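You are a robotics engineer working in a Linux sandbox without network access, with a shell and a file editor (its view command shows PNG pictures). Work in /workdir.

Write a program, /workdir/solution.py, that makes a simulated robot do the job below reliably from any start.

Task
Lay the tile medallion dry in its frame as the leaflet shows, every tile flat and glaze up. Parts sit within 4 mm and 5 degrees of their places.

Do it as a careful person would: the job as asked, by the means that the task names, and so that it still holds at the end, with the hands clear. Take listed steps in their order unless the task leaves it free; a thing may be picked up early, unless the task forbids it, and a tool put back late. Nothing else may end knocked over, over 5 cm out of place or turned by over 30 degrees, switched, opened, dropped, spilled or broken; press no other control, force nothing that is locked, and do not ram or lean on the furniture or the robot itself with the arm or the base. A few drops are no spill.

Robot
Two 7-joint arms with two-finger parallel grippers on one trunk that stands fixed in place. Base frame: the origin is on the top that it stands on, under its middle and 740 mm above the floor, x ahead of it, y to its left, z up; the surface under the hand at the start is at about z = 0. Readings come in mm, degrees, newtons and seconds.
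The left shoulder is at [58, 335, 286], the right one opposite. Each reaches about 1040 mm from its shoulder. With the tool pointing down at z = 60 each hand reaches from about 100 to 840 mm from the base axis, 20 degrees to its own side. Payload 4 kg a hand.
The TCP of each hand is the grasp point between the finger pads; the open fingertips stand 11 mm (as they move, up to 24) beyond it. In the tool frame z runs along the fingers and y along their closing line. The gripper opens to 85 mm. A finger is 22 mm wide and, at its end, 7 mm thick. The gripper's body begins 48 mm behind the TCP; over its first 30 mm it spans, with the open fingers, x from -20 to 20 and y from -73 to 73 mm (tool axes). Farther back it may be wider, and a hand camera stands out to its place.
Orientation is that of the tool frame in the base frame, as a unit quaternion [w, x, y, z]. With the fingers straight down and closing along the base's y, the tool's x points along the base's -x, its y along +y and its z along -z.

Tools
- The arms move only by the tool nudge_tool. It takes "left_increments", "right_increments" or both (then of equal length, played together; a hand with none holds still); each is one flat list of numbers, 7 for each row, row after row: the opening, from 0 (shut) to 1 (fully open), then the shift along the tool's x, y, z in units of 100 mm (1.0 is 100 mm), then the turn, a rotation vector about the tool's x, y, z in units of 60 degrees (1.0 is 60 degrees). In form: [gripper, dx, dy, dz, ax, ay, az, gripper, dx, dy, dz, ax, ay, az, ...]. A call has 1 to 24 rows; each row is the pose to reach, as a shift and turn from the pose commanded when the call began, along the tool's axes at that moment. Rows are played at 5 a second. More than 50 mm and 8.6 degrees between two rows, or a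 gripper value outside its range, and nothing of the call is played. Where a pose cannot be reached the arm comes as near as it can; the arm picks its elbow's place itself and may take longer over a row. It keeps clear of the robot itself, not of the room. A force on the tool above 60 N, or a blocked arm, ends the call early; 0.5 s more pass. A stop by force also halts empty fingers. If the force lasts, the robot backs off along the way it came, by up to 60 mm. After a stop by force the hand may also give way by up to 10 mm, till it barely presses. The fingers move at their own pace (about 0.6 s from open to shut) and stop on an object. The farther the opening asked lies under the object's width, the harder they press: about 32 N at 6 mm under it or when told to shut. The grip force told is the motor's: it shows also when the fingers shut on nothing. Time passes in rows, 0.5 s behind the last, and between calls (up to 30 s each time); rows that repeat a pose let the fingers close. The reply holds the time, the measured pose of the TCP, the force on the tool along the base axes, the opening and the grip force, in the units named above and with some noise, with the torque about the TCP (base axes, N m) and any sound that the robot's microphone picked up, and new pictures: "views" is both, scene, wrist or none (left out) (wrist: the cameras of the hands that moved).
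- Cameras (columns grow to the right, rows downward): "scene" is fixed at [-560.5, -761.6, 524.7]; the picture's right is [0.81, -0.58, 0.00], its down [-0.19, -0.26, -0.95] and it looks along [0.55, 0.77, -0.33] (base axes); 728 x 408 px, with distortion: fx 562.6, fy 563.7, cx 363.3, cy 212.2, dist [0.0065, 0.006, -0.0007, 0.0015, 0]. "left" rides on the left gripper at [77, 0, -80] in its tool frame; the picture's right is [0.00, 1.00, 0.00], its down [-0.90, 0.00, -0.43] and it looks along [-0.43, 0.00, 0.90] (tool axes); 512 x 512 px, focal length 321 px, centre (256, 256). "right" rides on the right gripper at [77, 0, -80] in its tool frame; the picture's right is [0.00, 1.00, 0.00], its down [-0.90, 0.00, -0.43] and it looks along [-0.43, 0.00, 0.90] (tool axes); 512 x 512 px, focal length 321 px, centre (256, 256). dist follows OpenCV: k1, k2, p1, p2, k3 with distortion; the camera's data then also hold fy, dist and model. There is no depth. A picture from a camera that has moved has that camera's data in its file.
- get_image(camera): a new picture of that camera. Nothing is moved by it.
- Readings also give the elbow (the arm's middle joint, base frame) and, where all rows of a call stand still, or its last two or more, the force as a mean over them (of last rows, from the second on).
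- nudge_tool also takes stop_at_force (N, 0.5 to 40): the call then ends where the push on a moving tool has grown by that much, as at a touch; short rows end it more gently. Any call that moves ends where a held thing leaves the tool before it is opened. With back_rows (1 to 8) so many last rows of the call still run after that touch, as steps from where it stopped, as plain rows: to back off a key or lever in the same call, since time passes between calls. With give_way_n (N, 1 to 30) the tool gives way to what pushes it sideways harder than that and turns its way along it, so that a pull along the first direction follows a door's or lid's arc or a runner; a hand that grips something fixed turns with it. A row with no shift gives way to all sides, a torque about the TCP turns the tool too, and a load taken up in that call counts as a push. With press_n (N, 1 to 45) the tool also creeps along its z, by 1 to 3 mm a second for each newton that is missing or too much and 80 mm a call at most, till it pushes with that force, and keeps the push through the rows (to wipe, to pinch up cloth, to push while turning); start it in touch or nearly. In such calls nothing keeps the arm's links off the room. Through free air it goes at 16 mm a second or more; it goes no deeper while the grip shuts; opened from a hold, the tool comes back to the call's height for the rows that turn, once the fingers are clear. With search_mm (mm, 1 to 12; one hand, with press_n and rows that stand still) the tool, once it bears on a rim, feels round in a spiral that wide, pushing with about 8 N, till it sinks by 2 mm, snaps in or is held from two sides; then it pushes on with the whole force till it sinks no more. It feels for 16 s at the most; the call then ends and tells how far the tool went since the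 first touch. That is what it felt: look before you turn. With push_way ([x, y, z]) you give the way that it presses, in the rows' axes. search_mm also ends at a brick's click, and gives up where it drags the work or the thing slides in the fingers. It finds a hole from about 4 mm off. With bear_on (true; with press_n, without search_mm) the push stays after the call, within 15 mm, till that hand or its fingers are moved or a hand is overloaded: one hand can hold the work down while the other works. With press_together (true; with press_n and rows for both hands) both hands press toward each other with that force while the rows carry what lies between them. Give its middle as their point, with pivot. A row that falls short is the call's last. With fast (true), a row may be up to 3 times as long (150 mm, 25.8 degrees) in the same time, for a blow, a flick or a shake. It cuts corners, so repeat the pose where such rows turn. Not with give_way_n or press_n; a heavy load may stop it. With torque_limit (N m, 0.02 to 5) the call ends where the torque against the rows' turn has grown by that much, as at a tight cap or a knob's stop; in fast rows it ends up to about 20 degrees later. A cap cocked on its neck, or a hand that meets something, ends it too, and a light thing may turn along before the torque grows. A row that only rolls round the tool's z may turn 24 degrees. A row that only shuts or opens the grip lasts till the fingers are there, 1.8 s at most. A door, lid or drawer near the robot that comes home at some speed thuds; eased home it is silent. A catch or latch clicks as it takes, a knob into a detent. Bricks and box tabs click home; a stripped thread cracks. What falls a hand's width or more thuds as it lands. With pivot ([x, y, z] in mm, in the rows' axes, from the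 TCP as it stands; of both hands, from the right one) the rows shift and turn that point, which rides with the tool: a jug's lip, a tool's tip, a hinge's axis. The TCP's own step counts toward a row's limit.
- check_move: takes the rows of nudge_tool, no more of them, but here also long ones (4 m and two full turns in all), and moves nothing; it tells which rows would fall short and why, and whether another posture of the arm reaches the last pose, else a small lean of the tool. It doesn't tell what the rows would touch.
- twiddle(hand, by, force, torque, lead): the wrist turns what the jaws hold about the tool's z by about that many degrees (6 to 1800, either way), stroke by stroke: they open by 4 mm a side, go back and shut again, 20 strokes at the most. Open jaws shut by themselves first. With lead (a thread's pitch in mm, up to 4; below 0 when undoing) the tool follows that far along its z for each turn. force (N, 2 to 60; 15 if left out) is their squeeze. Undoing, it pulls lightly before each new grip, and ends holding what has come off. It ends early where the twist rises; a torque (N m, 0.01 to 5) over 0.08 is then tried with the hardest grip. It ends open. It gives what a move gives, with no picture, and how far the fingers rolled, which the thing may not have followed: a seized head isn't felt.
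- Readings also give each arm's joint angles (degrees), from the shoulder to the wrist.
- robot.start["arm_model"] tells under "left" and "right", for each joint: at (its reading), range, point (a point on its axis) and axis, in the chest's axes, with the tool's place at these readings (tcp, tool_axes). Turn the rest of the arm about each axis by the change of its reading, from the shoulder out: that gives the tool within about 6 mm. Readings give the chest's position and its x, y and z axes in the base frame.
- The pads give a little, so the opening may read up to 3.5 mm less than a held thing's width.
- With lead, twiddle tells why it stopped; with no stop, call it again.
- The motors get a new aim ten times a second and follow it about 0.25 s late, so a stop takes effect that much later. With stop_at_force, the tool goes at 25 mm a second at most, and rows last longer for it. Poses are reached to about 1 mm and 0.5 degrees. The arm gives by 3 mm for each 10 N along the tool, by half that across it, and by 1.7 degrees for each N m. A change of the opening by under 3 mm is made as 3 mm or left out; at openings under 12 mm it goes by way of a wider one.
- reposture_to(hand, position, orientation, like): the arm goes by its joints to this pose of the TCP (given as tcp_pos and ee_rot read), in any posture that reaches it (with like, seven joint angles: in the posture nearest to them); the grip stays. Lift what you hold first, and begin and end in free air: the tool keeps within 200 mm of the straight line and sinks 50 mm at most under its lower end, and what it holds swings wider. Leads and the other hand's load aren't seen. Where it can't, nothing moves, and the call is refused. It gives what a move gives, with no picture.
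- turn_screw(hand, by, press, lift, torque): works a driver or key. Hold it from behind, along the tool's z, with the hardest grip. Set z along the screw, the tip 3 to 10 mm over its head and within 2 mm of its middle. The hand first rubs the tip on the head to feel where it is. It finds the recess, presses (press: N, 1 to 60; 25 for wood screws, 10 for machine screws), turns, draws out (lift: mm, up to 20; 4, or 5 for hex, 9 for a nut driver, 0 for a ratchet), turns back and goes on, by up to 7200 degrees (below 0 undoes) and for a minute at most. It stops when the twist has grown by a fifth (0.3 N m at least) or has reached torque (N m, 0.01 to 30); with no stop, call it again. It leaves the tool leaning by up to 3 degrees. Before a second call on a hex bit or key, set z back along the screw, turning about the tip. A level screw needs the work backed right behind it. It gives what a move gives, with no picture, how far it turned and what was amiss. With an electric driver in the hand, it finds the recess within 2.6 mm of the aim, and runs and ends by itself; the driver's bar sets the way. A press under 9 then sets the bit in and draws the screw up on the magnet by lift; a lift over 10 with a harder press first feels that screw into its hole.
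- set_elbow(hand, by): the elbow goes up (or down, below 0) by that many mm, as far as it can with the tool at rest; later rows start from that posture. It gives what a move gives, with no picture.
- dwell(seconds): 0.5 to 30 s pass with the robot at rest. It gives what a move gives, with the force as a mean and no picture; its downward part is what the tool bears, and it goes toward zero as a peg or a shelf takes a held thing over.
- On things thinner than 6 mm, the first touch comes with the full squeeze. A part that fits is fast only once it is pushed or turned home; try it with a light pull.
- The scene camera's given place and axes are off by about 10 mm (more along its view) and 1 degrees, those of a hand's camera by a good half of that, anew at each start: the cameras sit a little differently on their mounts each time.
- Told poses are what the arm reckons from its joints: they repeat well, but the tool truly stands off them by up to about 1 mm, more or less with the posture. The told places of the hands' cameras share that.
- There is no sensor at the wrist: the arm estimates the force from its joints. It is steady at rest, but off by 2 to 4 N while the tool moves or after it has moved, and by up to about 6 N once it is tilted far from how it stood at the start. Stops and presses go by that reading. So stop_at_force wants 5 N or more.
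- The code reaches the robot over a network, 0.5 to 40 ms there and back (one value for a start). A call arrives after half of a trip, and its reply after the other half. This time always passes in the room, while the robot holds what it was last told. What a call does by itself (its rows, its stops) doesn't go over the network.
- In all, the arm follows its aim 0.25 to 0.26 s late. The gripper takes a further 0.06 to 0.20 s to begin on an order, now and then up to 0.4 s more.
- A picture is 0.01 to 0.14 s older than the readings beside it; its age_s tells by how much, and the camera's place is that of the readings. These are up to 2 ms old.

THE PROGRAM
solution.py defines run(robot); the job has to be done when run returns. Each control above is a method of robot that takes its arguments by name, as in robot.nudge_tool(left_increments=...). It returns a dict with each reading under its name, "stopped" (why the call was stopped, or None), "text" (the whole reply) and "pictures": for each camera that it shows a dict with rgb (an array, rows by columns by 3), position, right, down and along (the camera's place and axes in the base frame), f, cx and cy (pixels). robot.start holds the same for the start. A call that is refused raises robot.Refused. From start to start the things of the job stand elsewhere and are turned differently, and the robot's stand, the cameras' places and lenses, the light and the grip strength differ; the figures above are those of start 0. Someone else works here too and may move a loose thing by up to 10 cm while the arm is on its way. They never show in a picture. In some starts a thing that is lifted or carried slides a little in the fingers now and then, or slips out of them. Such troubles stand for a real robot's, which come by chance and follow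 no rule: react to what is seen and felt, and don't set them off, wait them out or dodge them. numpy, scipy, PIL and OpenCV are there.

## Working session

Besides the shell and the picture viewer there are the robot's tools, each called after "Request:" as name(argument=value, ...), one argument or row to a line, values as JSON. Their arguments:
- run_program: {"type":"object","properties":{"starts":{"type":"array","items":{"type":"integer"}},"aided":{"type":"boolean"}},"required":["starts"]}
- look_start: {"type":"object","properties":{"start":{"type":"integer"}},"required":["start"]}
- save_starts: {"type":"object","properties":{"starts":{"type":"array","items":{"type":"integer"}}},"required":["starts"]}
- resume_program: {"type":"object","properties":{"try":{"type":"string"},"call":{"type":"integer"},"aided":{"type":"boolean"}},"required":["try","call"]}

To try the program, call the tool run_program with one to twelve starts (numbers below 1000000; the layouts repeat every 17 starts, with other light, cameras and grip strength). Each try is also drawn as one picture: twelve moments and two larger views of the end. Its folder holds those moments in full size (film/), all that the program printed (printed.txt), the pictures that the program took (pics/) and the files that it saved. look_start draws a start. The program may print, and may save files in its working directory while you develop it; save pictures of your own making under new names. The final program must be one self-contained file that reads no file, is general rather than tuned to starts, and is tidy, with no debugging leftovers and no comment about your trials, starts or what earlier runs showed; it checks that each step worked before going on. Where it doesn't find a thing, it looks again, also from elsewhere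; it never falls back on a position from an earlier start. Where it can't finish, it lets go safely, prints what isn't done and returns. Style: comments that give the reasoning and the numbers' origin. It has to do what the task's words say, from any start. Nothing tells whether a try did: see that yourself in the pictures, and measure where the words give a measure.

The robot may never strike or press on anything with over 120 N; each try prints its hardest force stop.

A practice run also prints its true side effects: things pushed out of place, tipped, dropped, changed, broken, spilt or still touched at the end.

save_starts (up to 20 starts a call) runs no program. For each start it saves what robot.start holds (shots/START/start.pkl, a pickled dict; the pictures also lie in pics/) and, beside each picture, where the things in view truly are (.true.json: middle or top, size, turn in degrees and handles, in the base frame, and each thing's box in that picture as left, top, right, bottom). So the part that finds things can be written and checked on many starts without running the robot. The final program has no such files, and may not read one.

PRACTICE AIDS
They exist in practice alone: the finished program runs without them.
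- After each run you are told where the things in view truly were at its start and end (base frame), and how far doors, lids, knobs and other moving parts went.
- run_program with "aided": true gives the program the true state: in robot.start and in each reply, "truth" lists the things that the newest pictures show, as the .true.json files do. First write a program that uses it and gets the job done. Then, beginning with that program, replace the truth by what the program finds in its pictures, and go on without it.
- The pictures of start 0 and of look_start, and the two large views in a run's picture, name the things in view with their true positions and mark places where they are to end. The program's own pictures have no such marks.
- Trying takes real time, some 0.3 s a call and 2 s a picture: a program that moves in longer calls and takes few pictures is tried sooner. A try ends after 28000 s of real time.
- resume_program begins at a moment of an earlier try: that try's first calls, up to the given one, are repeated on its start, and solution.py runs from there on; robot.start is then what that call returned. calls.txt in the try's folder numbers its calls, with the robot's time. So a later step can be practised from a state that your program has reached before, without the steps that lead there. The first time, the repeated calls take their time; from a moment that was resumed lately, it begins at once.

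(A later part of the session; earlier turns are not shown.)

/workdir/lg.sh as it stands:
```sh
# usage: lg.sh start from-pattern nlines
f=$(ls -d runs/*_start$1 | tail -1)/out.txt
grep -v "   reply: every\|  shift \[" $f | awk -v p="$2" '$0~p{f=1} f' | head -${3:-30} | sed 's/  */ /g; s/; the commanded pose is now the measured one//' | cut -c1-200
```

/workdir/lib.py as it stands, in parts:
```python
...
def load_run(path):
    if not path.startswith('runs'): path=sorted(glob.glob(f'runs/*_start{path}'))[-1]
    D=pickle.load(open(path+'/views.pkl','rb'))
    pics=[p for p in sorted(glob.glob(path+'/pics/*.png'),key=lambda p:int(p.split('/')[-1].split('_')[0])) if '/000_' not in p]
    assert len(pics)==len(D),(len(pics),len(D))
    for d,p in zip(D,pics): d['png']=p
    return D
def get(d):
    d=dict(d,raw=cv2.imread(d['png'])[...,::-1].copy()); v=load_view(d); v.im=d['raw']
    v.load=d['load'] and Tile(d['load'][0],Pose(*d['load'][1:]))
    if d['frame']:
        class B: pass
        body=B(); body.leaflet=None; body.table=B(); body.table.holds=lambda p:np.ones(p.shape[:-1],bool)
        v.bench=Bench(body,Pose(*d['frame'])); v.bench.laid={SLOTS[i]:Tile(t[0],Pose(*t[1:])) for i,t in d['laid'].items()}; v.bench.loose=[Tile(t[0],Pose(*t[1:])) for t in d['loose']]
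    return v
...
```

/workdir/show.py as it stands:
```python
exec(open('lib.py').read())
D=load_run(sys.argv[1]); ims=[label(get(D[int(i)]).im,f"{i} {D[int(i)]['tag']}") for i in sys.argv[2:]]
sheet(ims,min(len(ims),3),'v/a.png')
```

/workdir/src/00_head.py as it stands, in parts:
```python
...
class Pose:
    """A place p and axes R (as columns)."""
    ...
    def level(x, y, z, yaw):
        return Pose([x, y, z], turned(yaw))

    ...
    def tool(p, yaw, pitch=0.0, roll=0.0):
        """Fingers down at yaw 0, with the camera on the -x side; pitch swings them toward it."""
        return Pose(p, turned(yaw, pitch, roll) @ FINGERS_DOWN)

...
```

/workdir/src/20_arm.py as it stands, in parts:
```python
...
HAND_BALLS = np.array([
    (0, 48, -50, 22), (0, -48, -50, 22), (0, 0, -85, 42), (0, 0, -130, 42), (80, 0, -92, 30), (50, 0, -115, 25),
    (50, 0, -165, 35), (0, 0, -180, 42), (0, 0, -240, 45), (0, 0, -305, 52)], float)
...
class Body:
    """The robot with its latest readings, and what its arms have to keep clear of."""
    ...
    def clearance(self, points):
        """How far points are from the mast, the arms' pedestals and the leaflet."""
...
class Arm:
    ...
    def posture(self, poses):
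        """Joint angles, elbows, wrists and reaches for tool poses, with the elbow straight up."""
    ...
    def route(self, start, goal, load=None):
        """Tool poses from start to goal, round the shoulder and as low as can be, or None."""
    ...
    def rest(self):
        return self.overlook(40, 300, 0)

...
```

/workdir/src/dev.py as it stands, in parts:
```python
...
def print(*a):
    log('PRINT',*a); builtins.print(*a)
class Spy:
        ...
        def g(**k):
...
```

View /workdir/v/a.png

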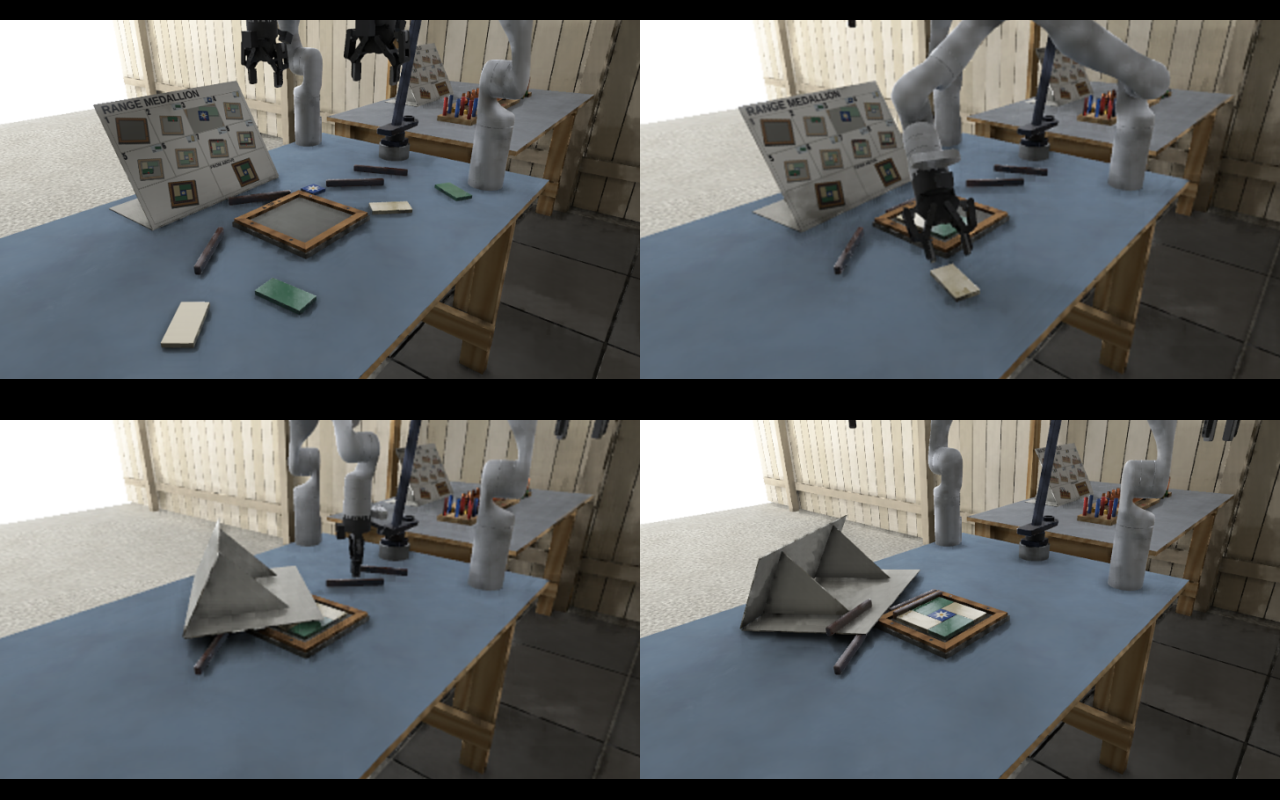

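```bash
cd /workdir && cat t_plan.py | head -50; cat > t_route.py <<'E'
exec(open('lib.py').read()); exec(open('src/20_arm.py').read()); exec(open('src/40_plan.py').read())
class R: pass
r=R(); r.start=pickle.load(open('shots/12/start.pkl','rb'))
body=Body(r); body.leaflet=Pose.level(593.5,-156.8,0,92)
D=load_run('46')
for i in (70,71): v=get(D[i]); print(D[i]['hand'],v.tool.p,v.tool.tool_angles)
arm=body.arms['right']; print(arm.shoulder,arm.rest.p)
tr=arm.route(arm.rest,get(D[71]).tool)
for p in tr[::6]:
    h=p(HAND_BALLS[:,:3]); g=body.clearance(h)-HAND_BALLS[:,3]
    print(p.p,p.tool_angles,g.min().round(),g.argmin(),arm.posture([p])[0][0].round())
E
python3 t_route.py
```

```text
exec(open('lib.py').read()+open('src/20_arm.py').read()+open('src/30_bench.py').read()+open('src/40_plan.py').read())
def qR(q): return Rotation.from_quat([q[1],q[2],q[3],q[0]]).as_matrix()
class R: pass
maps=[]
for f in sorted(glob.glob('runs/00[67]_*/log.pkl')):
    st=int(f.split('start')[1].split('/')[0]); t0=time.time()
    if len(sys.argv)>1 and str(st) not in sys.argv: continue
    T=json.load(open(f'shots/{st%17}/pics/000_scene.true.json'))['things']
    r=R(); r.start=pickle.load(open(f'shots/{st%17}/start.pkl','rb')); body=Body(r)
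    cams={};V={'left':[],'right':[]}
    for tag,h,last,r in pickle.load(open(f,'rb')):
        p=r['pictures'][h]
        if h not in cams: cams[h]=Camera(p,Pose(last[h+'_tcp_pos'],qR(last[h+'_ee_rot'])))
        V[h].append(View(cams[h],p,85))
    for h in V: cams[h].balance(V[h])
    A=V['left']+V['right']
    for v in A: v.refresh()
    fr=find_frame(A)
    Lf=[t for t in T if t['name']=='leaflet'][0]
    fr=[fr.spun(90*k) for k in range(4) if abs(wrap(fr.yaw+90*k-Lf['yaw']))<45][0]
    body.table=Table(A); body.leaflet=find_leaflet(body.table,fr)
    maps.append(cv2.resize((body.table.bare*150+body.table.top*100).astype(np.uint8),None,fx=.7,fy=.7)[...,None].repeat(3,2))
    b=Bench(body,fr); b.take_stock(A,SIZES); pl=Planner(body,b)
    err=[min(np.linalg.norm(d.pose.p[:2]-t['centre'][:2]) for t in T if d.kind in t['name']) for d in b.loose]
    s=f'{st} n{len(b.loose)} err{max(err):.0f} min{min(d.score for d in b.loose):.2f} t{time.time()-t0:.0f} |'; t0=time.time()
    for slot in SLOTS:
        tiles=[t for t in b.loose if t.kind==slot.kind]
        for k in range(3):
            p=pl.plan(slot,tiles,list(body.arms.values()))
            if p is None: s+=f' NONE{[t.pose.p[:2].round() for t in tiles]}'; break
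            g=p.grip.taking
            s+=f' {p.arm.hand[0]}{p.cost:.1f}'
            if not p.final or p.cost>1.5: s+=f"({'' if p.final else 'R'}{slot.kind[0]}{p.pose.p[0]:.0f},{p.pose.p[1]:.0f} a{g.p[0]:.0f} p{g.tool_angles[1]:.0f} s{g.tool_angles[0]:.0f})"
            p.tile.pose=p.goal; tiles=[p.tile]
            if p.final: b.loose.remove(p.tile); b.laid[slot]=p.tile; break
    print(s,f't{time.time()-t0:.0f}',flush=True)
sheet(maps,7,'v/a.png')
left [510.46 114.86  84.06] [89.99 -0.04 -0.33]
right [311.87  30.65 127.57] [-47.14  -0.09  -0.16]
[  59.97 -330.12  285.7 ] [ 289.78 -522.96  420.  ]
[ 289.78 -522.96  420.  ] [140.   0.   0.] 188.0 1 [-40.  -2.  -0.  88.  -0.  94.  -0.]
[ 319.63 -513.61  405.38] [148.64  -0.    -0.01] 167.0 1 [-35.   0.   0.  88.  -0.  92.   4.]
[ 349.18 -500.43  390.76] [157.29  -0.01  -0.02] 148.0 1 [-31.   3.   0.  88.  -0.  89.   8.]
[ 377.75 -483.33  376.14] [165.93  -0.01  -0.02] 131.0 1 [-26.   5.   0.  88.  -0.  87.  12.]
[ 404.63 -462.32  361.51] [174.57  -0.02  -0.03] 117.0 1 [-21.   8.   0.  88.  -0.  84.  16.]
[ 429.15 -437.6   346.89] [-176.78   -0.02   -0.04] 102.0 0 [-16.  10.   0.  88.  -0.  82.  19.]
[ 444.14 -408.12  332.27] [-168.14   -0.03   -0.05] 87.0 0 [-12.  11.   0.  89.  -0.  80.  23.]
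[ 456.23 -376.84  317.65] [-159.5    -0.03   -0.06] 73.0 0 [-7. 13.  0. 90. -0. 77. 27.]
[ 465.74 -344.08  303.03] [-150.86   -0.04   -0.06] 58.0 0 [-2. 14.  0. 91. -0. 75. 31.]
[ 472.49 -310.06  288.41] [-142.21   -0.04   -0.07] 43.0 0 [ 3. 16.  0. 92. -0. 73. 35.]
[ 476.35 -275.03  273.79] [-133.57   -0.05   -0.08] 29.0 0 [ 8. 17.  0. 92. -0. 71. 39.]
[ 477.19 -239.22  259.16] [-124.93   -0.05   -0.09] 15.0 0 [12. 19.  0. 93. -0. 69. 43.]
[ 474.91 -202.9   244.54] [-116.28   -0.06   -0.09] 46.0 0 [17. 20.  0. 93. -0. 66. 47.]
[ 469.44 -166.35  229.92] [-107.64   -0.06   -0.1 ] 78.0 0 [22. 22.  0. 94. -0. 64. 51.]
[ 460.73 -129.85  215.3 ] [-99.    -0.07  -0.11] 110.0 0 [27. 24.  0. 94. -0. 62. 54.]
[448.3  -93.95 200.68] [-90.35  -0.07  -0.12] 140.0 2 [31. 26.  0. 94. -0. 61. 58.]
[426.3  -63.37 186.06] [-81.71  -0.08  -0.13] 161.0 1 [36. 26.  0. 96.  0. 58. 62.]
[401.14 -35.48 171.44] [-73.07  -0.08  -0.13] 175.0 1 [41. 27.  0. 97.  0. 56. 66.]
[373.35 -10.46 156.82] [-64.42  -0.08  -0.14] 190.0 1 [46. 28.  0. 99.  0. 53. 70.]
[343.43  11.58 142.19] [-55.78  -0.09  -0.15] 205.0 1 [ 50.  29.   0. 101.   0.  50.  74.]
[311.87  30.65 127.57] [-47.14  -0.09  -0.16] 220.0 1 [ 55.  30.   0. 103.   0.  47.  78.]
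```

```bash
cd /workdir && sh lg.sh 38 "survey" 200 | grep -v "  laid\|  load\|  feel" | cut -c1-200; echo; sh lg.sh 37 "survey" 200 | grep -v "  laid\|  load\|  feel" | cut -c1-200
```

```text
[52 98s v19] survey frame [260.1 -90.9 -90.1] leaflet [476. -4. 180.] [array([-0.6, -5.8, -7.6, 0.3, 0. , -0.3]), array([-2.8, -4.4, -2.5, -0.2, -0.5, 0.1])] [('s', 1.1), ('c', 1.0), ('c', 1.0), ('p',
[52 98s v19] ===== upper green tile
[57 129s v20] pick left cost 1.0 [ 429.1 -308. 0. 106.9 -0. 0. ] grip 21.0 [0. 5.] final TRUE [429.0, -307.0, 5.0] y107.0 t0 z[0.0, 10.0]
[63 135s v21] feel False left [ 0.1 -0.4 2.8] tip -0.2 load None
[67 140s v22] load 48.8 [-17.6 0.3 -7.6 -0.1 -5. 0. ] at [ 429.1 -308.2 39.3 106.8 -0.2 0.1] TRUE [429.0, -307.0, 45.0] y107.0 t0 z[40.0, 50.0]
[71 145s v23] load 48.8 [-17.6 0.3 -7.6 -0.1 -5.1 0. ] at [ 310.5 -115.6 40.1 90.1 -0.2 0.2] TRUE [310.0, -115.0, 45.0] y90.0 t0 z[40.0, 50.0]
[73 146s v24] load 48.8 [-17.5 0.4 -7.6 -0.1 -5.1 0. ] at [ 310.7 -115.5 24. 90.2 0.1 -0.1] TRUE [310.0, -115.0, 29.0] y90.0 t0 z[24.0, 34.0]
[75 149s v24] feel True left [-0.3 0. 2.5] tip 17.1 load 12.0
[79 153s v25] laid upper green tile [0. 0.1] 0.1 [ 310.1 -115.9] TRUE [310.0, -115.0, 17.0] y90.0 t0 z[12.0, 22.0]
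[79 153s v25] ===== star tile
[81 155s v26] pick left cost 0.2 [ 334.6 -302.6 -0.1 76.1 0. 0. ] grip 6.0 [0. 0.] final TRUE [335.0, -302.0, 5.0] y166.0 t0 z[0.0, 10.0]
[89 163s v27] feel True left [ 0.3 -0.1 3.3] tip 0.0 load None
[95 170s v28] load 48.8 [-5.6 0.2 -5.4 -0.1 0.2 -0. ] at [ 335.3 -302.4 40. 75.7 0.4 -0. ] TRUE [335.0, -302.0, 45.0] y166.0 t0 z[40.0, 50.0]
[98 175s v29] load 48.8 [-5.2 0.3 -5.6 -0.1 0.3 -0. ] at [257.7 -90.5 40.1 179.9 -0.3 0.2] TRUE [257.0, -90.0, 45.0] y-90.0 t1 z[40.0, 51.0]
[102 178s v30] load 48.8 [-5.2 0.3 -5.7 -0. 0.4 -0. ] at [ 257.5 -90.4 25.8 -179.6 0.2 -0.2] TRUE [257.0, -91.0, 32.0] y-90.0 t0 z[26.0, 37.0]
[106 183s v30] feel False left [ 0.2 -0.6 1.8] tip 17.2 load 11.6
[110 187s v31] laid star tile [-0.5 2.7] 0.0 [262.8 -90.4] TRUE [262.0, -90.0, 17.0] y-90.0 t0 z[12.0, 22.0]
[110 187s v31] DRAG (np.float64(2.7485736147024795), 0.01889624891038011)
[113 194s v31] feel True left [ 0.5 -0.5 3.6] tip 21.6 load None
[118 200s v32] laid star tile [1. 0.2] 0.1 [260.2 -91.8] TRUE [260.0, -91.0, 17.0] y-90.0 t0 z[12.0, 22.0]
[118 200s v32] ===== left cream tile
[124 217s v32] reply: right hand out of reach, approached as far as the arm can row 1
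[124 217s v32] set_elbow [37.1, 48.5, -34.8, 74.8, 33.4, 63.4, 111.2] [45.2, 45.0, -18.0, 75.3, 19.4, 59.3, 120.4]
[125 217s v33] pick right cost 1.2 [ 393.4 131.1 0.1 -172. 0. -0. ] grip 9.0 [0. 0.] final TRUE [394.0, 133.0, 5.0] y8.0 t0 z[0.0, 10.0]
[133 230s v34] feel True left [-0.3 -0.2 2.8] tip -0.5 load None
[137 234s v35] load 48.8 [-10.4 0.1 -4.9 -0. 0. -0. ] at [ 395.6 131.3 40.1 -171.9 -0.1 0.3] TRUE [395.0, 133.0, 46.0] y8.0 t0 z[41.0, 51.0]
[139 237s v35] stopped: stopped in row 5 (right hand): the held thing left the tool
[139 237s v35] PRINT At the left cream tile: the right arm was stopped: stopped in row 5 (right hand): the held thing left the tool.
[146 254s v36] pick left cost 6.9 [ 157.8 -307.6 0. 92.1 -0. -0. ] grip 35.0 [-12. 12.] relay [ 370. -270. 30.] TRUE [157.0, -307.0, 5.0] y-88.0 t0 z[0.0, 10.0]
[147 257s v36] reply: left hand out of reach, approached as far as the arm can row 3 (row 3: the arm would meet the robot's body; short by 6.0 mm and 0.0 degrees)
[148 257s v36] reply: left hand out of reach, approached as far as the arm can row 1 (row 1: the arm would meet the robot's body; short by 4.0 mm and 0.0 degrees)
[151 259s v37] reply: left hand would fall short row 2 (row 2: the arm would meet the robot's body; short by 15.0 mm and 0.0 degrees; no clear posture reaches the last pose from here; it does with th
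[151 259s v37] PRINT At the left cream tile: the left arm cannot get down to the cream tile.
[157 271s v38] pick left cost 7.3 [ 158.2 -307.3 -0.1 -88. 0. 0. ] grip -35.0 [-12. -12.] relay [ 40. -180. 180.] TRUE [157.0, -307.0, 5.0] y-88.0 t0 z[0.0, 10.0]
[159 275s v38] reply: left hand out of reach, approached as far as the arm can row 1
[159 275s v38] set_elbow [97.5, 53.3, 34.5, 84.4, -46.6, 45.6, -125.0] [90.2, 50.7, 20.6, 84.1, -32.2, 40.0, -134.7]
[166 282s v39] feel False left [ 0.4 -0.3 2.7] tip -0.2 load None
[172 298s v39] feel True left [0.2 0.2 4.4] tip 3.1 load 0.4
[177 308s v40] pick left cost 0.4 [ 39.7 -181.4 0. 3.3 -0. 0. ] grip -9.0 [0. 0.] final TRUE [40.0, -181.0, 5.0] y-177.0 t0 z[0.0, 10.0]
[183 314s v41] feel False left [ 0.1 -0.6 2.9] tip 0.0 load None
[187 319s v42] load 48.8 [ 9.5 0.2 -5. 0. 0. -0. ] at [ 40.1 -181.3 40. 3.4 -0.1 0.1] TRUE [40.0, -182.0, 45.0] y-177.0 t0 z[40.0, 50.0]
[191 327s v43] load 48.8 [ 9.4 0.3 -5.1 -0. 0.1 -0. ] at [286. -37.4 39.8 179.8 0.1 -0. ] TRUE [285.0, -37.0, 45.0] y0.0 t0 z[39.0, 50.0]
[193 328s v44] load 48.8 [ 9.5 0.3 -5.1 -0.1 0.1 -0. ] at [ 287.1 -36.8 26. -179.7 0.1 -0. ] TRUE [286.0, -37.0, 31.0] y0.0 t0 z[26.0, 36.0]
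[195 331s v44] feel False left [-0.4 -0.1 0.1] tip 22.9 load 17.9
[199 335s v45] laid left cream tile [-0.3 1.5] -0.3 [286.6 -40.6] TRUE [286.0, -40.0, 17.0] y0.0 t0 z[12.0, 22.0]
[199 335s v45] ===== lower green tile
[203 346s v46] pick right cost 1.2 [249. 133.1 -0.1 -84.5 0. -0. ] grip -11.0 [ 0. -5.] final TRUE [248.0, 134.0, 5.0] y-84.0 t0 z[0.0, 10.0]
[210 354s v47] feel True left [ 0.9 -0.1 3.1] tip -0.4 load None
[216 360s v48] load 48.8 [ 8.1 0. -7.4 0. 5. 0. ] at [248.4 133.1 40.2 -84.6 0.3 0.3] TRUE [248.0, 134.0, 45.0] y-85.0 t0 z[40.0, 50.0]
[219 364s v49] load 48.8 [ 8.2 -0.1 -7.5 0.1 5. 0. ] at [206.4 -66.6 40. -89.8 0.1 -0. ] TRUE [206.0, -66.0, 45.0] y-90.0 t0 z[40.0, 51.0]
[222 366s v50] load 48.8 [ 8.2 0. -7.5 0.1 4.9 0. ] at [206.7 -65.6 23.9 -90.2 0. -0. ] TRUE [207.0, -65.0, 29.0] y-90.0 t0 z[24.0, 34.0]
[224 368s v50] feel False left [ 0.3 -0. 0. ] tip 22.9 load 17.1
[228 373s v51] laid lower green tile [0.2 0.2] 0.2 [210.3 -66. ] TRUE [210.0, -65.0, 17.0] y-90.0 t0 z[12.0, 22.0]
[228 373s v51] ===== right cream tile
[228 373s v51] PRINT At the right cream tile: no cream tile is found within reach.
[228 373s v51] PRINT At the right cream tile: no cream tile is found within reach.
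[228 373s v51] PRINT At the right cream tile: no cream tile is found within reach.
[228 373s v51] PRINT At the right cream tile: no cream tile is found within reach.
[228 373s v51] PRINT At the right cream tile: no cream tile is found within reach.
[228 373s v51] PRINT At the right cream tile: no cream tile is found within reach.
[228 373s v51] PRINT At the right cream tile: no cream tile is found within reach.
[228 373s v51] PRINT At the right cream tile: no cream tile is found within reach.
[228 373s v51] PRINT At the right cream tile: no cream tile is found within reach.
[228 373s v51] PRINT At the right cream tile: no cream tile is found within reach.
[228 373s v51] PRINT Giving up: the right cream tile could not be laid
[230 388s v51] PRINT Not done: right cream tile, top pencil tile, left pencil tile, bottom pencil tile, right pencil tile
[230 388s v51] real 229

[50 95s v19] survey frame [310.3 159.7 -90. ] leaflet [504.1 269. 174. ] [array([-0.8, -4.8, 1.4, -0.1, -0.3, -0.3]), array([ 0.2, -0.5, 7.1, 0. , 0. , 0.2])] [('s', 1.11), ('c', 1.01), ('p', 1.0), ('
[50 95s v19] ===== upper green tile
[55 125s v20] pick left cost 0.9 [ 340.9 -120.8 -0.1 147.5 0. 0. ] grip -2.0 [ 0. -5.] final TRUE [340.0, -121.0, 5.0] y-33.0 t0 z[0.0, 10.0]
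[63 133s v21] feel True left [-0.3 0.3 3.6] tip 0.3 load None
[67 138s v22] load 48.8 [-0. 0.3 -5.8 0. 5.1 0. ] at [ 340.6 -120.2 39.3 147.4 0.2 -0.1] TRUE [340.0, -120.0, 44.0] y-33.0 t0 z[39.0, 49.0]
[70 142s v23] load 48.8 [ -1. 0.3 -10.5 -0. 10.7 -0. ] at [360.5 133.3 34.3 90.1 5.6 0.1] TRUE [360.0, 133.0, 40.0] y-90.0 t6 z[30.0, 50.0]
[72 144s v24] load 48.8 [ -1. 0.3 -10.5 -0. 10.7 -0. ] at [360.6 134.3 23.1 89.6 -0. -0.1] TRUE [360.0, 134.0, 29.0] y-90.0 t0 z[24.0, 34.0]
[74 146s v24] feel True left [-0.2 -0.6 2.3] tip 20.2 load 11.8
[79 152s v25] laid upper green tile [1. 0.9] 0.1 [361.2 133.8] TRUE [361.0, 134.0, 17.0] y-90.0 t0 z[12.0, 22.0]
[79 152s v25] ===== star tile
[83 161s v26] pick right cost 0.2 [498.9 -84.9 -0.1 173.6 0. -0. ] grip 0.0 [0. 0.] final TRUE [499.0, -84.0, 5.0] y-6.0 t0 z[0.0, 10.0]
[91 169s v27] feel True left [-0.5 0.4 3.6] tip 0.1 load None
[95 174s v28] load 48.8 [-1. -0.2 -5.3 0.1 0.1 0. ] at [499. -85. 39.9 174. 0.2 0.2] TRUE [499.0, -84.0, 45.0] y-6.0 t0 z[40.0, 50.0]
[98 178s v29] load 48.8 [-0.6 -0.3 -5.5 -0. 0.2 0. ] at [305.7 159.1 37.9 179.8 0.2 0.3] TRUE [306.0, 160.0, 43.0] y0.0 t0 z[38.0, 49.0]
[101 180s v30] load 48.8 [-0.7 -0.4 -5.5 -0.1 0.3 -0. ] at [ 307.3 159.3 23.8 -179.7 -0.1 -0.1] TRUE [307.0, 160.0, 29.0] y0.0 t1 z[24.0, 35.0]
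[104 184s v30] feel False left [0.1 0.1 2. ] tip 17.3 load 11.8
[108 188s v31] laid star tile [ 0.5 -0.3] -0.3 [310. 159.3] TRUE [310.0, 159.0, 17.0] y0.0 t0 z[12.0, 22.0]
[108 188s v31] ===== left cream tile
[110 190s v32] pick right cost 1.6 [152.5 -19.5 0.1 178.6 -0. 0. ] grip -2.0 [ 0. -5.] final TRUE [152.0, -19.0, 5.0] y179.0 t0 z[0.0, 10.0]
[116 197s v33] feel True left [-0.7 -0. 3.4] tip 0.2 load None
[120 201s v34] load 48.8 [-1.6 -0.3 -9.4 -0. 7.7 -0. ] at [151.8 -18.8 35.9 178.5 2.7 0.2] TRUE [152.0, -19.0, 41.0] y179.0 t3 z[34.0, 48.0]
[123 206s v35] load 48.8 [-1.6 -0.4 -9.3 0. 7.6 0. ] at [ 335. 211.8 39.6 -180. 0.1 0.3] TRUE [335.0, 212.0, 45.0] y-180.0 t0 z[40.0, 50.0]
[127 210s v36] load 48.8 [-1.7 -0.3 -9.4 0. 7.7 0. ] at [ 334.5 212.8 23.1 -179.9 -0.3 -0.1] TRUE [334.0, 213.0, 28.0] y-180.0 t0 z[23.0, 34.0]
[129 212s v36] feel False left [-0.2 -0. 0.3] tip 23.2 load 15.2
[133 216s v37] laid left cream tile [-0.2 -0.2] -0.2 [335. 209.9] TRUE [335.0, 210.0, 17.0] y180.0 t0 z[12.0, 22.0]
[133 216s v37] ===== lower green tile
[138 227s v38] pick left cost 3.0 [229.8 606.6 -0.2 -60.1 0. -0. ] grip -23.0 [ 0. -10.] final TRUE [229.0, 606.0, 5.0] y120.0 t0 z[0.0, 10.0]
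[146 235s v39] feel True left [-0.3 0.4 3.4] tip 0.1 load None
[152 241s v40] load 48.8 [ 18.3 0.2 -10.9 -0.2 10.2 -0. ] at [230.8 606.2 39.6 -60.3 0.3 -0. ] TRUE [230.0, 606.0, 45.0] y120.0 t0 z[40.0, 50.0]
[156 250s v41] load 48.8 [ 16.8 0.3 -14.3 -0. 16.4 0. ] at [257.5 183.9 37.2 90.2 6.4 0.1] TRUE [257.0, 183.0, 43.0] y-90.0 t6 z[32.0, 53.0]
[159 253s v42] load 48.8 [ 16.8 0.4 -14.3 0. 16.4 0. ] at [258. 184.2 26.1 90. 0. -0.2] TRUE [258.0, 183.0, 32.0] y-90.0 t0 z[27.0, 37.0]
[161 255s v42] feel False left [-0.2 -0.4 0.6] tip 23.5 load 17.7
[166 261s v43] laid lower green tile [1.7 0.9] 0.4 [261.1 183.1] TRUE [261.0, 182.0, 17.0] y-90.0 t0 z[12.0, 22.0]
[166 261s v43] ===== right cream tile
[168 266s v44] pick left cost 6.3 [ 155. 406.3 -0.1 -170.5 0. 0. ] grip -34.0 [ 0. -24.] relay [100. 150. 150.] TRUE [154.0, 406.0, 5.0] y10.0 t0 z[0.0, 10.0]
[176 274s v45] feel True left [-0.3 -0.5 3.2] tip -0.0 load None
[181 285s v45] feel True left [-0.1 0.4 4.2] tip 2.0 load 0.4
[189 304s v45] reply: right hand out of reach, approached as far as the arm can row 1
[189 304s v45] set_elbow [61.2, 37.8, -32.8, 95.6, 24.2, 54.0, 46.8] [77.9, 33.4, -6.3, 96.5, 4.4, 50.5, 64.0]
[190 304s v46] pick right cost 0.1 [ 99.6 149.9 0.1 -29.7 -0. -0. ] grip 0.0 [0. 0.] final TRUE [100.0, 150.0, 5.0] y-30.0 t0 z[0.0, 10.0]
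[196 310s v47] feel True left [-0.4 0.7 3.5] tip 0.4 load None
[200 314s v48] load 48.8 [-0.1 -0.3 -4.7 -0. 0. 0. ] at [ 99.7 149.1 39.7 -29.7 0.1 -0. ] TRUE [100.0, 149.0, 44.0] y-30.0 t0 z[39.0, 50.0]
[204 323s v48] reply: right hand out of reach, approached as far as the arm can row 1
[204 323s v48] set_elbow [83.4, 43.9, 33.2, 97.2, -30.9, 48.2, -36.3] [73.5, 41.3, 16.9, 96.7, -16.3, 44.3, -48.6]
[205 323s v49] load 48.8 [-0.1 -0.3 -4.8 -0. 0.1 0. ] at [ 281.2 106.1 39.2 -179.7 -0.1 -0.2] TRUE [281.0, 107.0, 44.0] y-180.0 t0 z[39.0, 49.0]
[208 325s v50] load 48.8 [-0.1 -0.3 -4.8 -0. 0.1 0. ] at [281.3 105.6 25.7 179.8 -0. -0.2] TRUE [281.0, 106.0, 31.0] y180.0 t0 z[25.0, 36.0]
[210 327s v50] feel False left [-0.2 -0.8 -0.1] tip 22.7 load 18.0
[214 332s v51] laid right cream tile [ 0.7 -0.5] -0.1 [284.8 109. ] TRUE [284.0, 109.0, 17.0] y180.0 t0 z[12.0, 22.0]
[214 332s v51] ===== top pencil tile
[224 351s v54] pick left cost 0.8 [ 152.8 -125.1 -0.1 15.7 0. -0. ] grip -2.0 [ 0. -5.] final TRUE [152.0, -125.0, 10.0] y-164.0 t0 z[0.0, 20.0]
[232 362s v55] feel True left [ 0.3 -0.1 3.4] tip 0.2 load None
[236 366s v56] load 13.2 [ -1.4 0. -11.7 -0. 5. -0. ] at [ 153.2 -125.4 40. 16. 0.2 0. ] TRUE [152.0, -126.0, 50.0] y-164.0 t0 z[40.0, 60.0]
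[237 368s v56] stopped: stopped in row 4 (left hand): the held thing left the tool
[237 368s v56] PRINT At the top pencil tile: the left arm was stopped: stopped in row 4 (left hand): the held thing left the tool.
[241 372s v57] pick left cost 0.8 [ 185.5 -107.8 -0. 23.4 0. 0. ] grip -2.0 [ 0. -5.] final TRUE [187.0, -103.0, 7.0] y-157.0 t90 z[0.0, 13.0]
[244 376s v58] PRINT At the top pencil tile: the pencil tile is no longer where it was seen.
[252 387s v61] PRINT At the top pencil tile: no pencil tile shows near [ 185. -108.].
[257 397s v63] pick left cost 0.8 [ 184.8 -106.2 0. -156.4 0. 0. ] grip 0.0 [0. 0.] final TRUE [187.0, -103.0, 7.0] y-157.0 t90 z[0.0, 13.0]
[261 406s v64] PRINT At the top pencil tile: the pencil tile is no longer where it was seen.
[264 412s v65] pick left cost 1.0 [ 382.1 519.9 -0. -104.1 0. 0. ] grip -19.0 [ 0. -5.] final TRUE [381.0, 519.0, 10.0] y76.0 t0 z[0.0, 20.0]
[266 415s v65] reply: left hand out of reach, approached as far as the arm can row 1
[266 415s v65] set_elbow [-13.1, 37.6, 31.6, 113.8, -32.9, 42.3, -9.6] [-16.1, 36.7, 27.2, 113.8, -29.4, 40.7, -13.0]
[271 420s v66] feel True left [ 0.3 -0.1 3.3] tip 0.3 load None
[275 425s v67] load 12.8 [ 16. 0. -13.6 -0. 5. -0. ] at [ 382.4 519.9 39.1 -104.1 0.1 -0.3] TRUE [382.0, 519.0, 49.0] y76.0 t1 z[39.0, 60.0]
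[276 426s v67] stopped: stopped in row 6 (left hand): the held thing left the tool
[276 426s v67] PRINT At the top pencil tile: the left arm was stopped: stopped in row 6 (left hand): the held thing left the tool.
[280 431s v68] pick left cost 0.8 [ 408.1 477.8 -0. -130.7 -0. 0. ] grip -19.0 [ 0. -5.] final TRUE [407.0, 477.0, 10.0] y49.0 t0 z[0.0, 20.0]
[286 438s v69] feel True left [0.6 0.1 3.4] tip 0.4 load None
[290 442s v70] load 12.8 [ 16.3 0. -13.1 -0. 5. -0. ] at [ 407.9 477.3 39.8 -130.7 -0.2 -0.2] TRUE [407.0, 477.0, 49.0] y49.0 t1 z[39.0, 60.0]
[293 448s v71] load 12.8 [ 13. 0. -15.9 -0. 14.1 -0. ] at [396.1 146.8 36.8 90.3 9.2 0.3] TRUE [396.0, 149.0, 44.0] y-90.0 t7 z[23.0, 64.0]
[296 452s v72] load 12.8 [ 13.2 0. -16. -0. 14.1 -0. ] at [395.7 151. 25.7 90. -0. -0. ] TRUE [395.0, 152.0, 33.0] y-90.0 t2 z[20.0, 46.0]
[299 455s v72] feel True left [ 0.3 -0.2 6.8] tip 33.4 load 23.7
[302 458s v72] feel True left [ 0.2 -0. 6.5] tip 25.5 load 16.0
[306 462s v73] laid top pencil tile [-0. 0.2] 0.0 [392.5 152.8] TRUE [392.0, 153.0, 22.0] y-90.0 t0 z[12.0, 32.0]
[306 462s v73] ===== left pencil tile
[308 467s v73] reply: left hand out of reach, approached as far as the arm can row 1
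[308 467s v73] set_elbow [55.2, 35.5, -30.4, 98.8, 27.3, 54.3, 58.2] [59.3, 34.0, -23.7, 98.9, 22.6, 52.8, 62.4]
[314 473s v76] PRINT At the left pencil tile: no pencil tile shows near [ 185. -106.].
[320 488s v77] pick right cost 1.8 [249.7 411.9 -0.1 -87.1 0. 0. ] grip 21.0 [ 0. 10.] final TRUE [249.0, 412.0, 10.0] y93.0 t0 z[0.0, 20.0]
[326 495s v78] feel True left [0.3 0.5 3.6] tip 0.4 load None
[330 500s v79] load 13.2 [-14.7 -0. -15.5 -0. -9.9 0. ] at [250.1 411.5 39.4 -86.8 0.2 -0.2] TRUE [250.0, 411.0, 49.0] y93.0 t0 z[39.0, 60.0]
[333 504s v80] load 12.8 [-12.9 -0. -15.2 0. -9.9 0. ] at [ 317.6 244.9 39.1 -179.3 -0.1 -0.1] TRUE [319.0, 246.0, 47.0] y1.0 t3 z[33.0, 61.0]
[337 508s v81] load 12.8 [-13.3 -0. -15.3 0. -9.9 0. ] at [ 320. 244.5 24.4 -179.7 0.3 0. ] TRUE [321.0, 245.0, 32.0] y0.0 t2 z[20.0, 45.0]
[340 511s v81] feel True left [-0.6 -0.1 4.5] tip 32.4 load 21.4
[342 514s v81] feel True left [0.5 0.7 4.2] tip 24.6 load 13.6
[346 518s v82] laid left pencil tile [-0.1 0.1] -0.0 [317.4 241.9] TRUE [317.0, 241.0, 22.0] y0.0 t0 z[12.0, 32.0]
[346 518s v82] ===== bottom pencil tile
[389 604s v101] pick right cost 1.8 [ 315.1 -286.8 -0.1 -166.3 0. -0. ] grip -19.0 [ 0. -5.] final TRUE [315.0, -286.0, 10.0] y14.0 t0 z[0.0, 20.0]
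[395 610s v102] feel True left [-0. -0.4 3.1] tip -0.0 load None
[399 615s v103] load 12.8 [ 15.3 -0. -13.1 -0. 5. 0. ] at [ 314.2 -287.6 40. -166.1 0.3 -0.1] TRUE [315.0, -287.0, 50.0] y14.0 t0 z[40.0, 60.0]
[403 623s v103] reply: right hand out of reach, approached as far as the arm can row 1
[403 623s v103] set_elbow [56.6, 52.7, -32.5, 76.7, 29.7, 64.2, -4.1] [70.9, 48.1, -4.4, 77.5, 5.6, 59.4, 13.0]
[404 623s v104] load 12.8 [ 15.1 -0. -13.1 0. 5. 0. ] at [223.7 167.8 40.9 -89.9 -0. 0.2] TRUE [223.0, 168.0, 51.0] y90.0 t0 z[41.0, 61.0]
[407 626s v105] load 12.8 [ 15.1 -0. -13.1 0. 5. 0. ] at [224.9 168.2 26.2 -89.9 -0.2 0.2] TRUE [224.0, 168.0, 36.0] y90.0 t0 z[26.0, 47.0]
[409 628s v105] feel True left [-0.5 -0. 3.1] tip 30.9 load 20.0
[411 631s v105] feel True left [0.1 0.5 2.6] tip 22.8 load 12.0
[415 635s v106] laid bottom pencil tile [ 0. -0.2] 0.0 [228.1 166.7] TRUE [228.0, 167.0, 22.0] y90.0 t0 z[12.0, 32.0]
[415 635s v106] ===== right pencil tile
[422 654s v106] reply: left hand out of reach, approached as far as the arm can row 1
[422 654s v106] set_elbow [48.9, 38.1, -40.4, 99.0, 34.7, 57.2, 52.7] [66.6, 32.1, -12.1, 99.7, 15.0, 50.8, 70.1]
[425 655s v108] pick left cost 1.2 [ 185. -108.2 0.1 23.3 -0. 0. ] grip -35.0 [ 0. -5.] final TRUE [187.0, -103.0, 7.0] y-157.0 t90 z[0.0, 13.0]
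[428 659s v109] PRINT At the right pencil tile: the pencil tile is no longer where it was seen.
[436 672s v111] reply: left hand out of reach, approached as far as the arm can row 1
[436 672s v111] set_elbow [99.7, 28.5, 42.6, 99.8, -27.5, 59.3, -100.3] [75.7, 24.6, 7.3, 98.8, -8.9, 54.5, -117.7]
[437 672s v112] pick left cost 1.3 [ 188.2 -103.5 0. -158. -0. -0. ] grip -35.0 [ 0. -5.] final TRUE [187.0, -103.0, 7.0] y-157.0 t90 z[0.0, 13.0]
[440 676s v113] PRINT At the right pencil tile: the pencil tile is no longer where it was seen.
[444 686s v113] reply: left hand out of reach, approached as far as the arm can row 1
[444 686s v113] set_elbow [45.7, 40.2, -46.4, 98.9, 39.0, 59.4, 49.9] [69.3, 31.8, -8.1, 99.8, 12.2, 50.3, 73.9]
[447 688s v115] pick left cost 1.6 [ 184.5 -108.2 0.1 23.3 -0. -0. ] grip 31.0 [ 0. -5.] final TRUE [187.0, -103.0, 7.0] y-157.0 t90 z[0.0, 13.0]
[454 696s v116] feel True left [0.5 0. 3.4] tip 0.3 load None
[457 700s v116] PRINT At the right pencil tile: the fingers shut to 0 mm on the pencil tile.
[461 710s v116] reply: left hand out of reach, approached as far as the arm can row 1
[461 710s v116] set_elbow [97.1, 34.4, 36.4, 101.3, -31.1, 54.1, -69.8] [77.9, 31.2, 7.3, 100.5, -11.8, 48.6, -87.3]
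[466 714s v119] pick left cost 1.6 [ 192.1 -114. 0. -157.7 0. -0. ] grip 31.0 [ 0. -5.] final TRUE [192.0, -115.0, 7.0] y-158.0 t90 z[0.0, 13.0]
[469 717s v120] PRINT At the right pencil tile: the pencil tile is no longer where it was seen.
[479 734s v123] pick right cost 2.1 [ 194.9 -114.2 0. -157.7 0. -0. ] grip -4.0 [ 0. -10.] final TRUE [192.0, -115.0, 7.0] y-158.0 t90 z[0.0, 13.0]
[482 740s v124] PRINT At the right pencil tile: the pencil tile is no longer where it was seen.
[489 747s v127] PRINT At the right pencil tile: no pencil tile shows near [ 195. -114.].
[535 837s v148] pick right cost 2.2 [ 194.7 -114.2 0. -157.4 -0. -0. ] grip -35.0 [ 0. -5.] final TRUE [192.0, -115.0, 7.0] y-158.0 t90 z[0.0, 13.0]
[541 846s v149] feel True left [-0.3 -0.2 3.1] tip 0.1 load None
[543 849s v149] PRINT At the right pencil tile: the fingers shut to 0 mm on the pencil tile.
[544 850s v149] stopped: stopped in row 3 (right hand): the held thing left the tool
[544 850s v149] PRINT Giving up: the right arm was stopped: stopped in row 3 (right hand): the held thing left the tool
[547 856s v149] PRINT Not done: right pencil tile
[547 856s v149] real 445
```

```bash
cd /workdir && python3 show.py 37 57 58 63 64 112 123
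```

```text
(no output)
```

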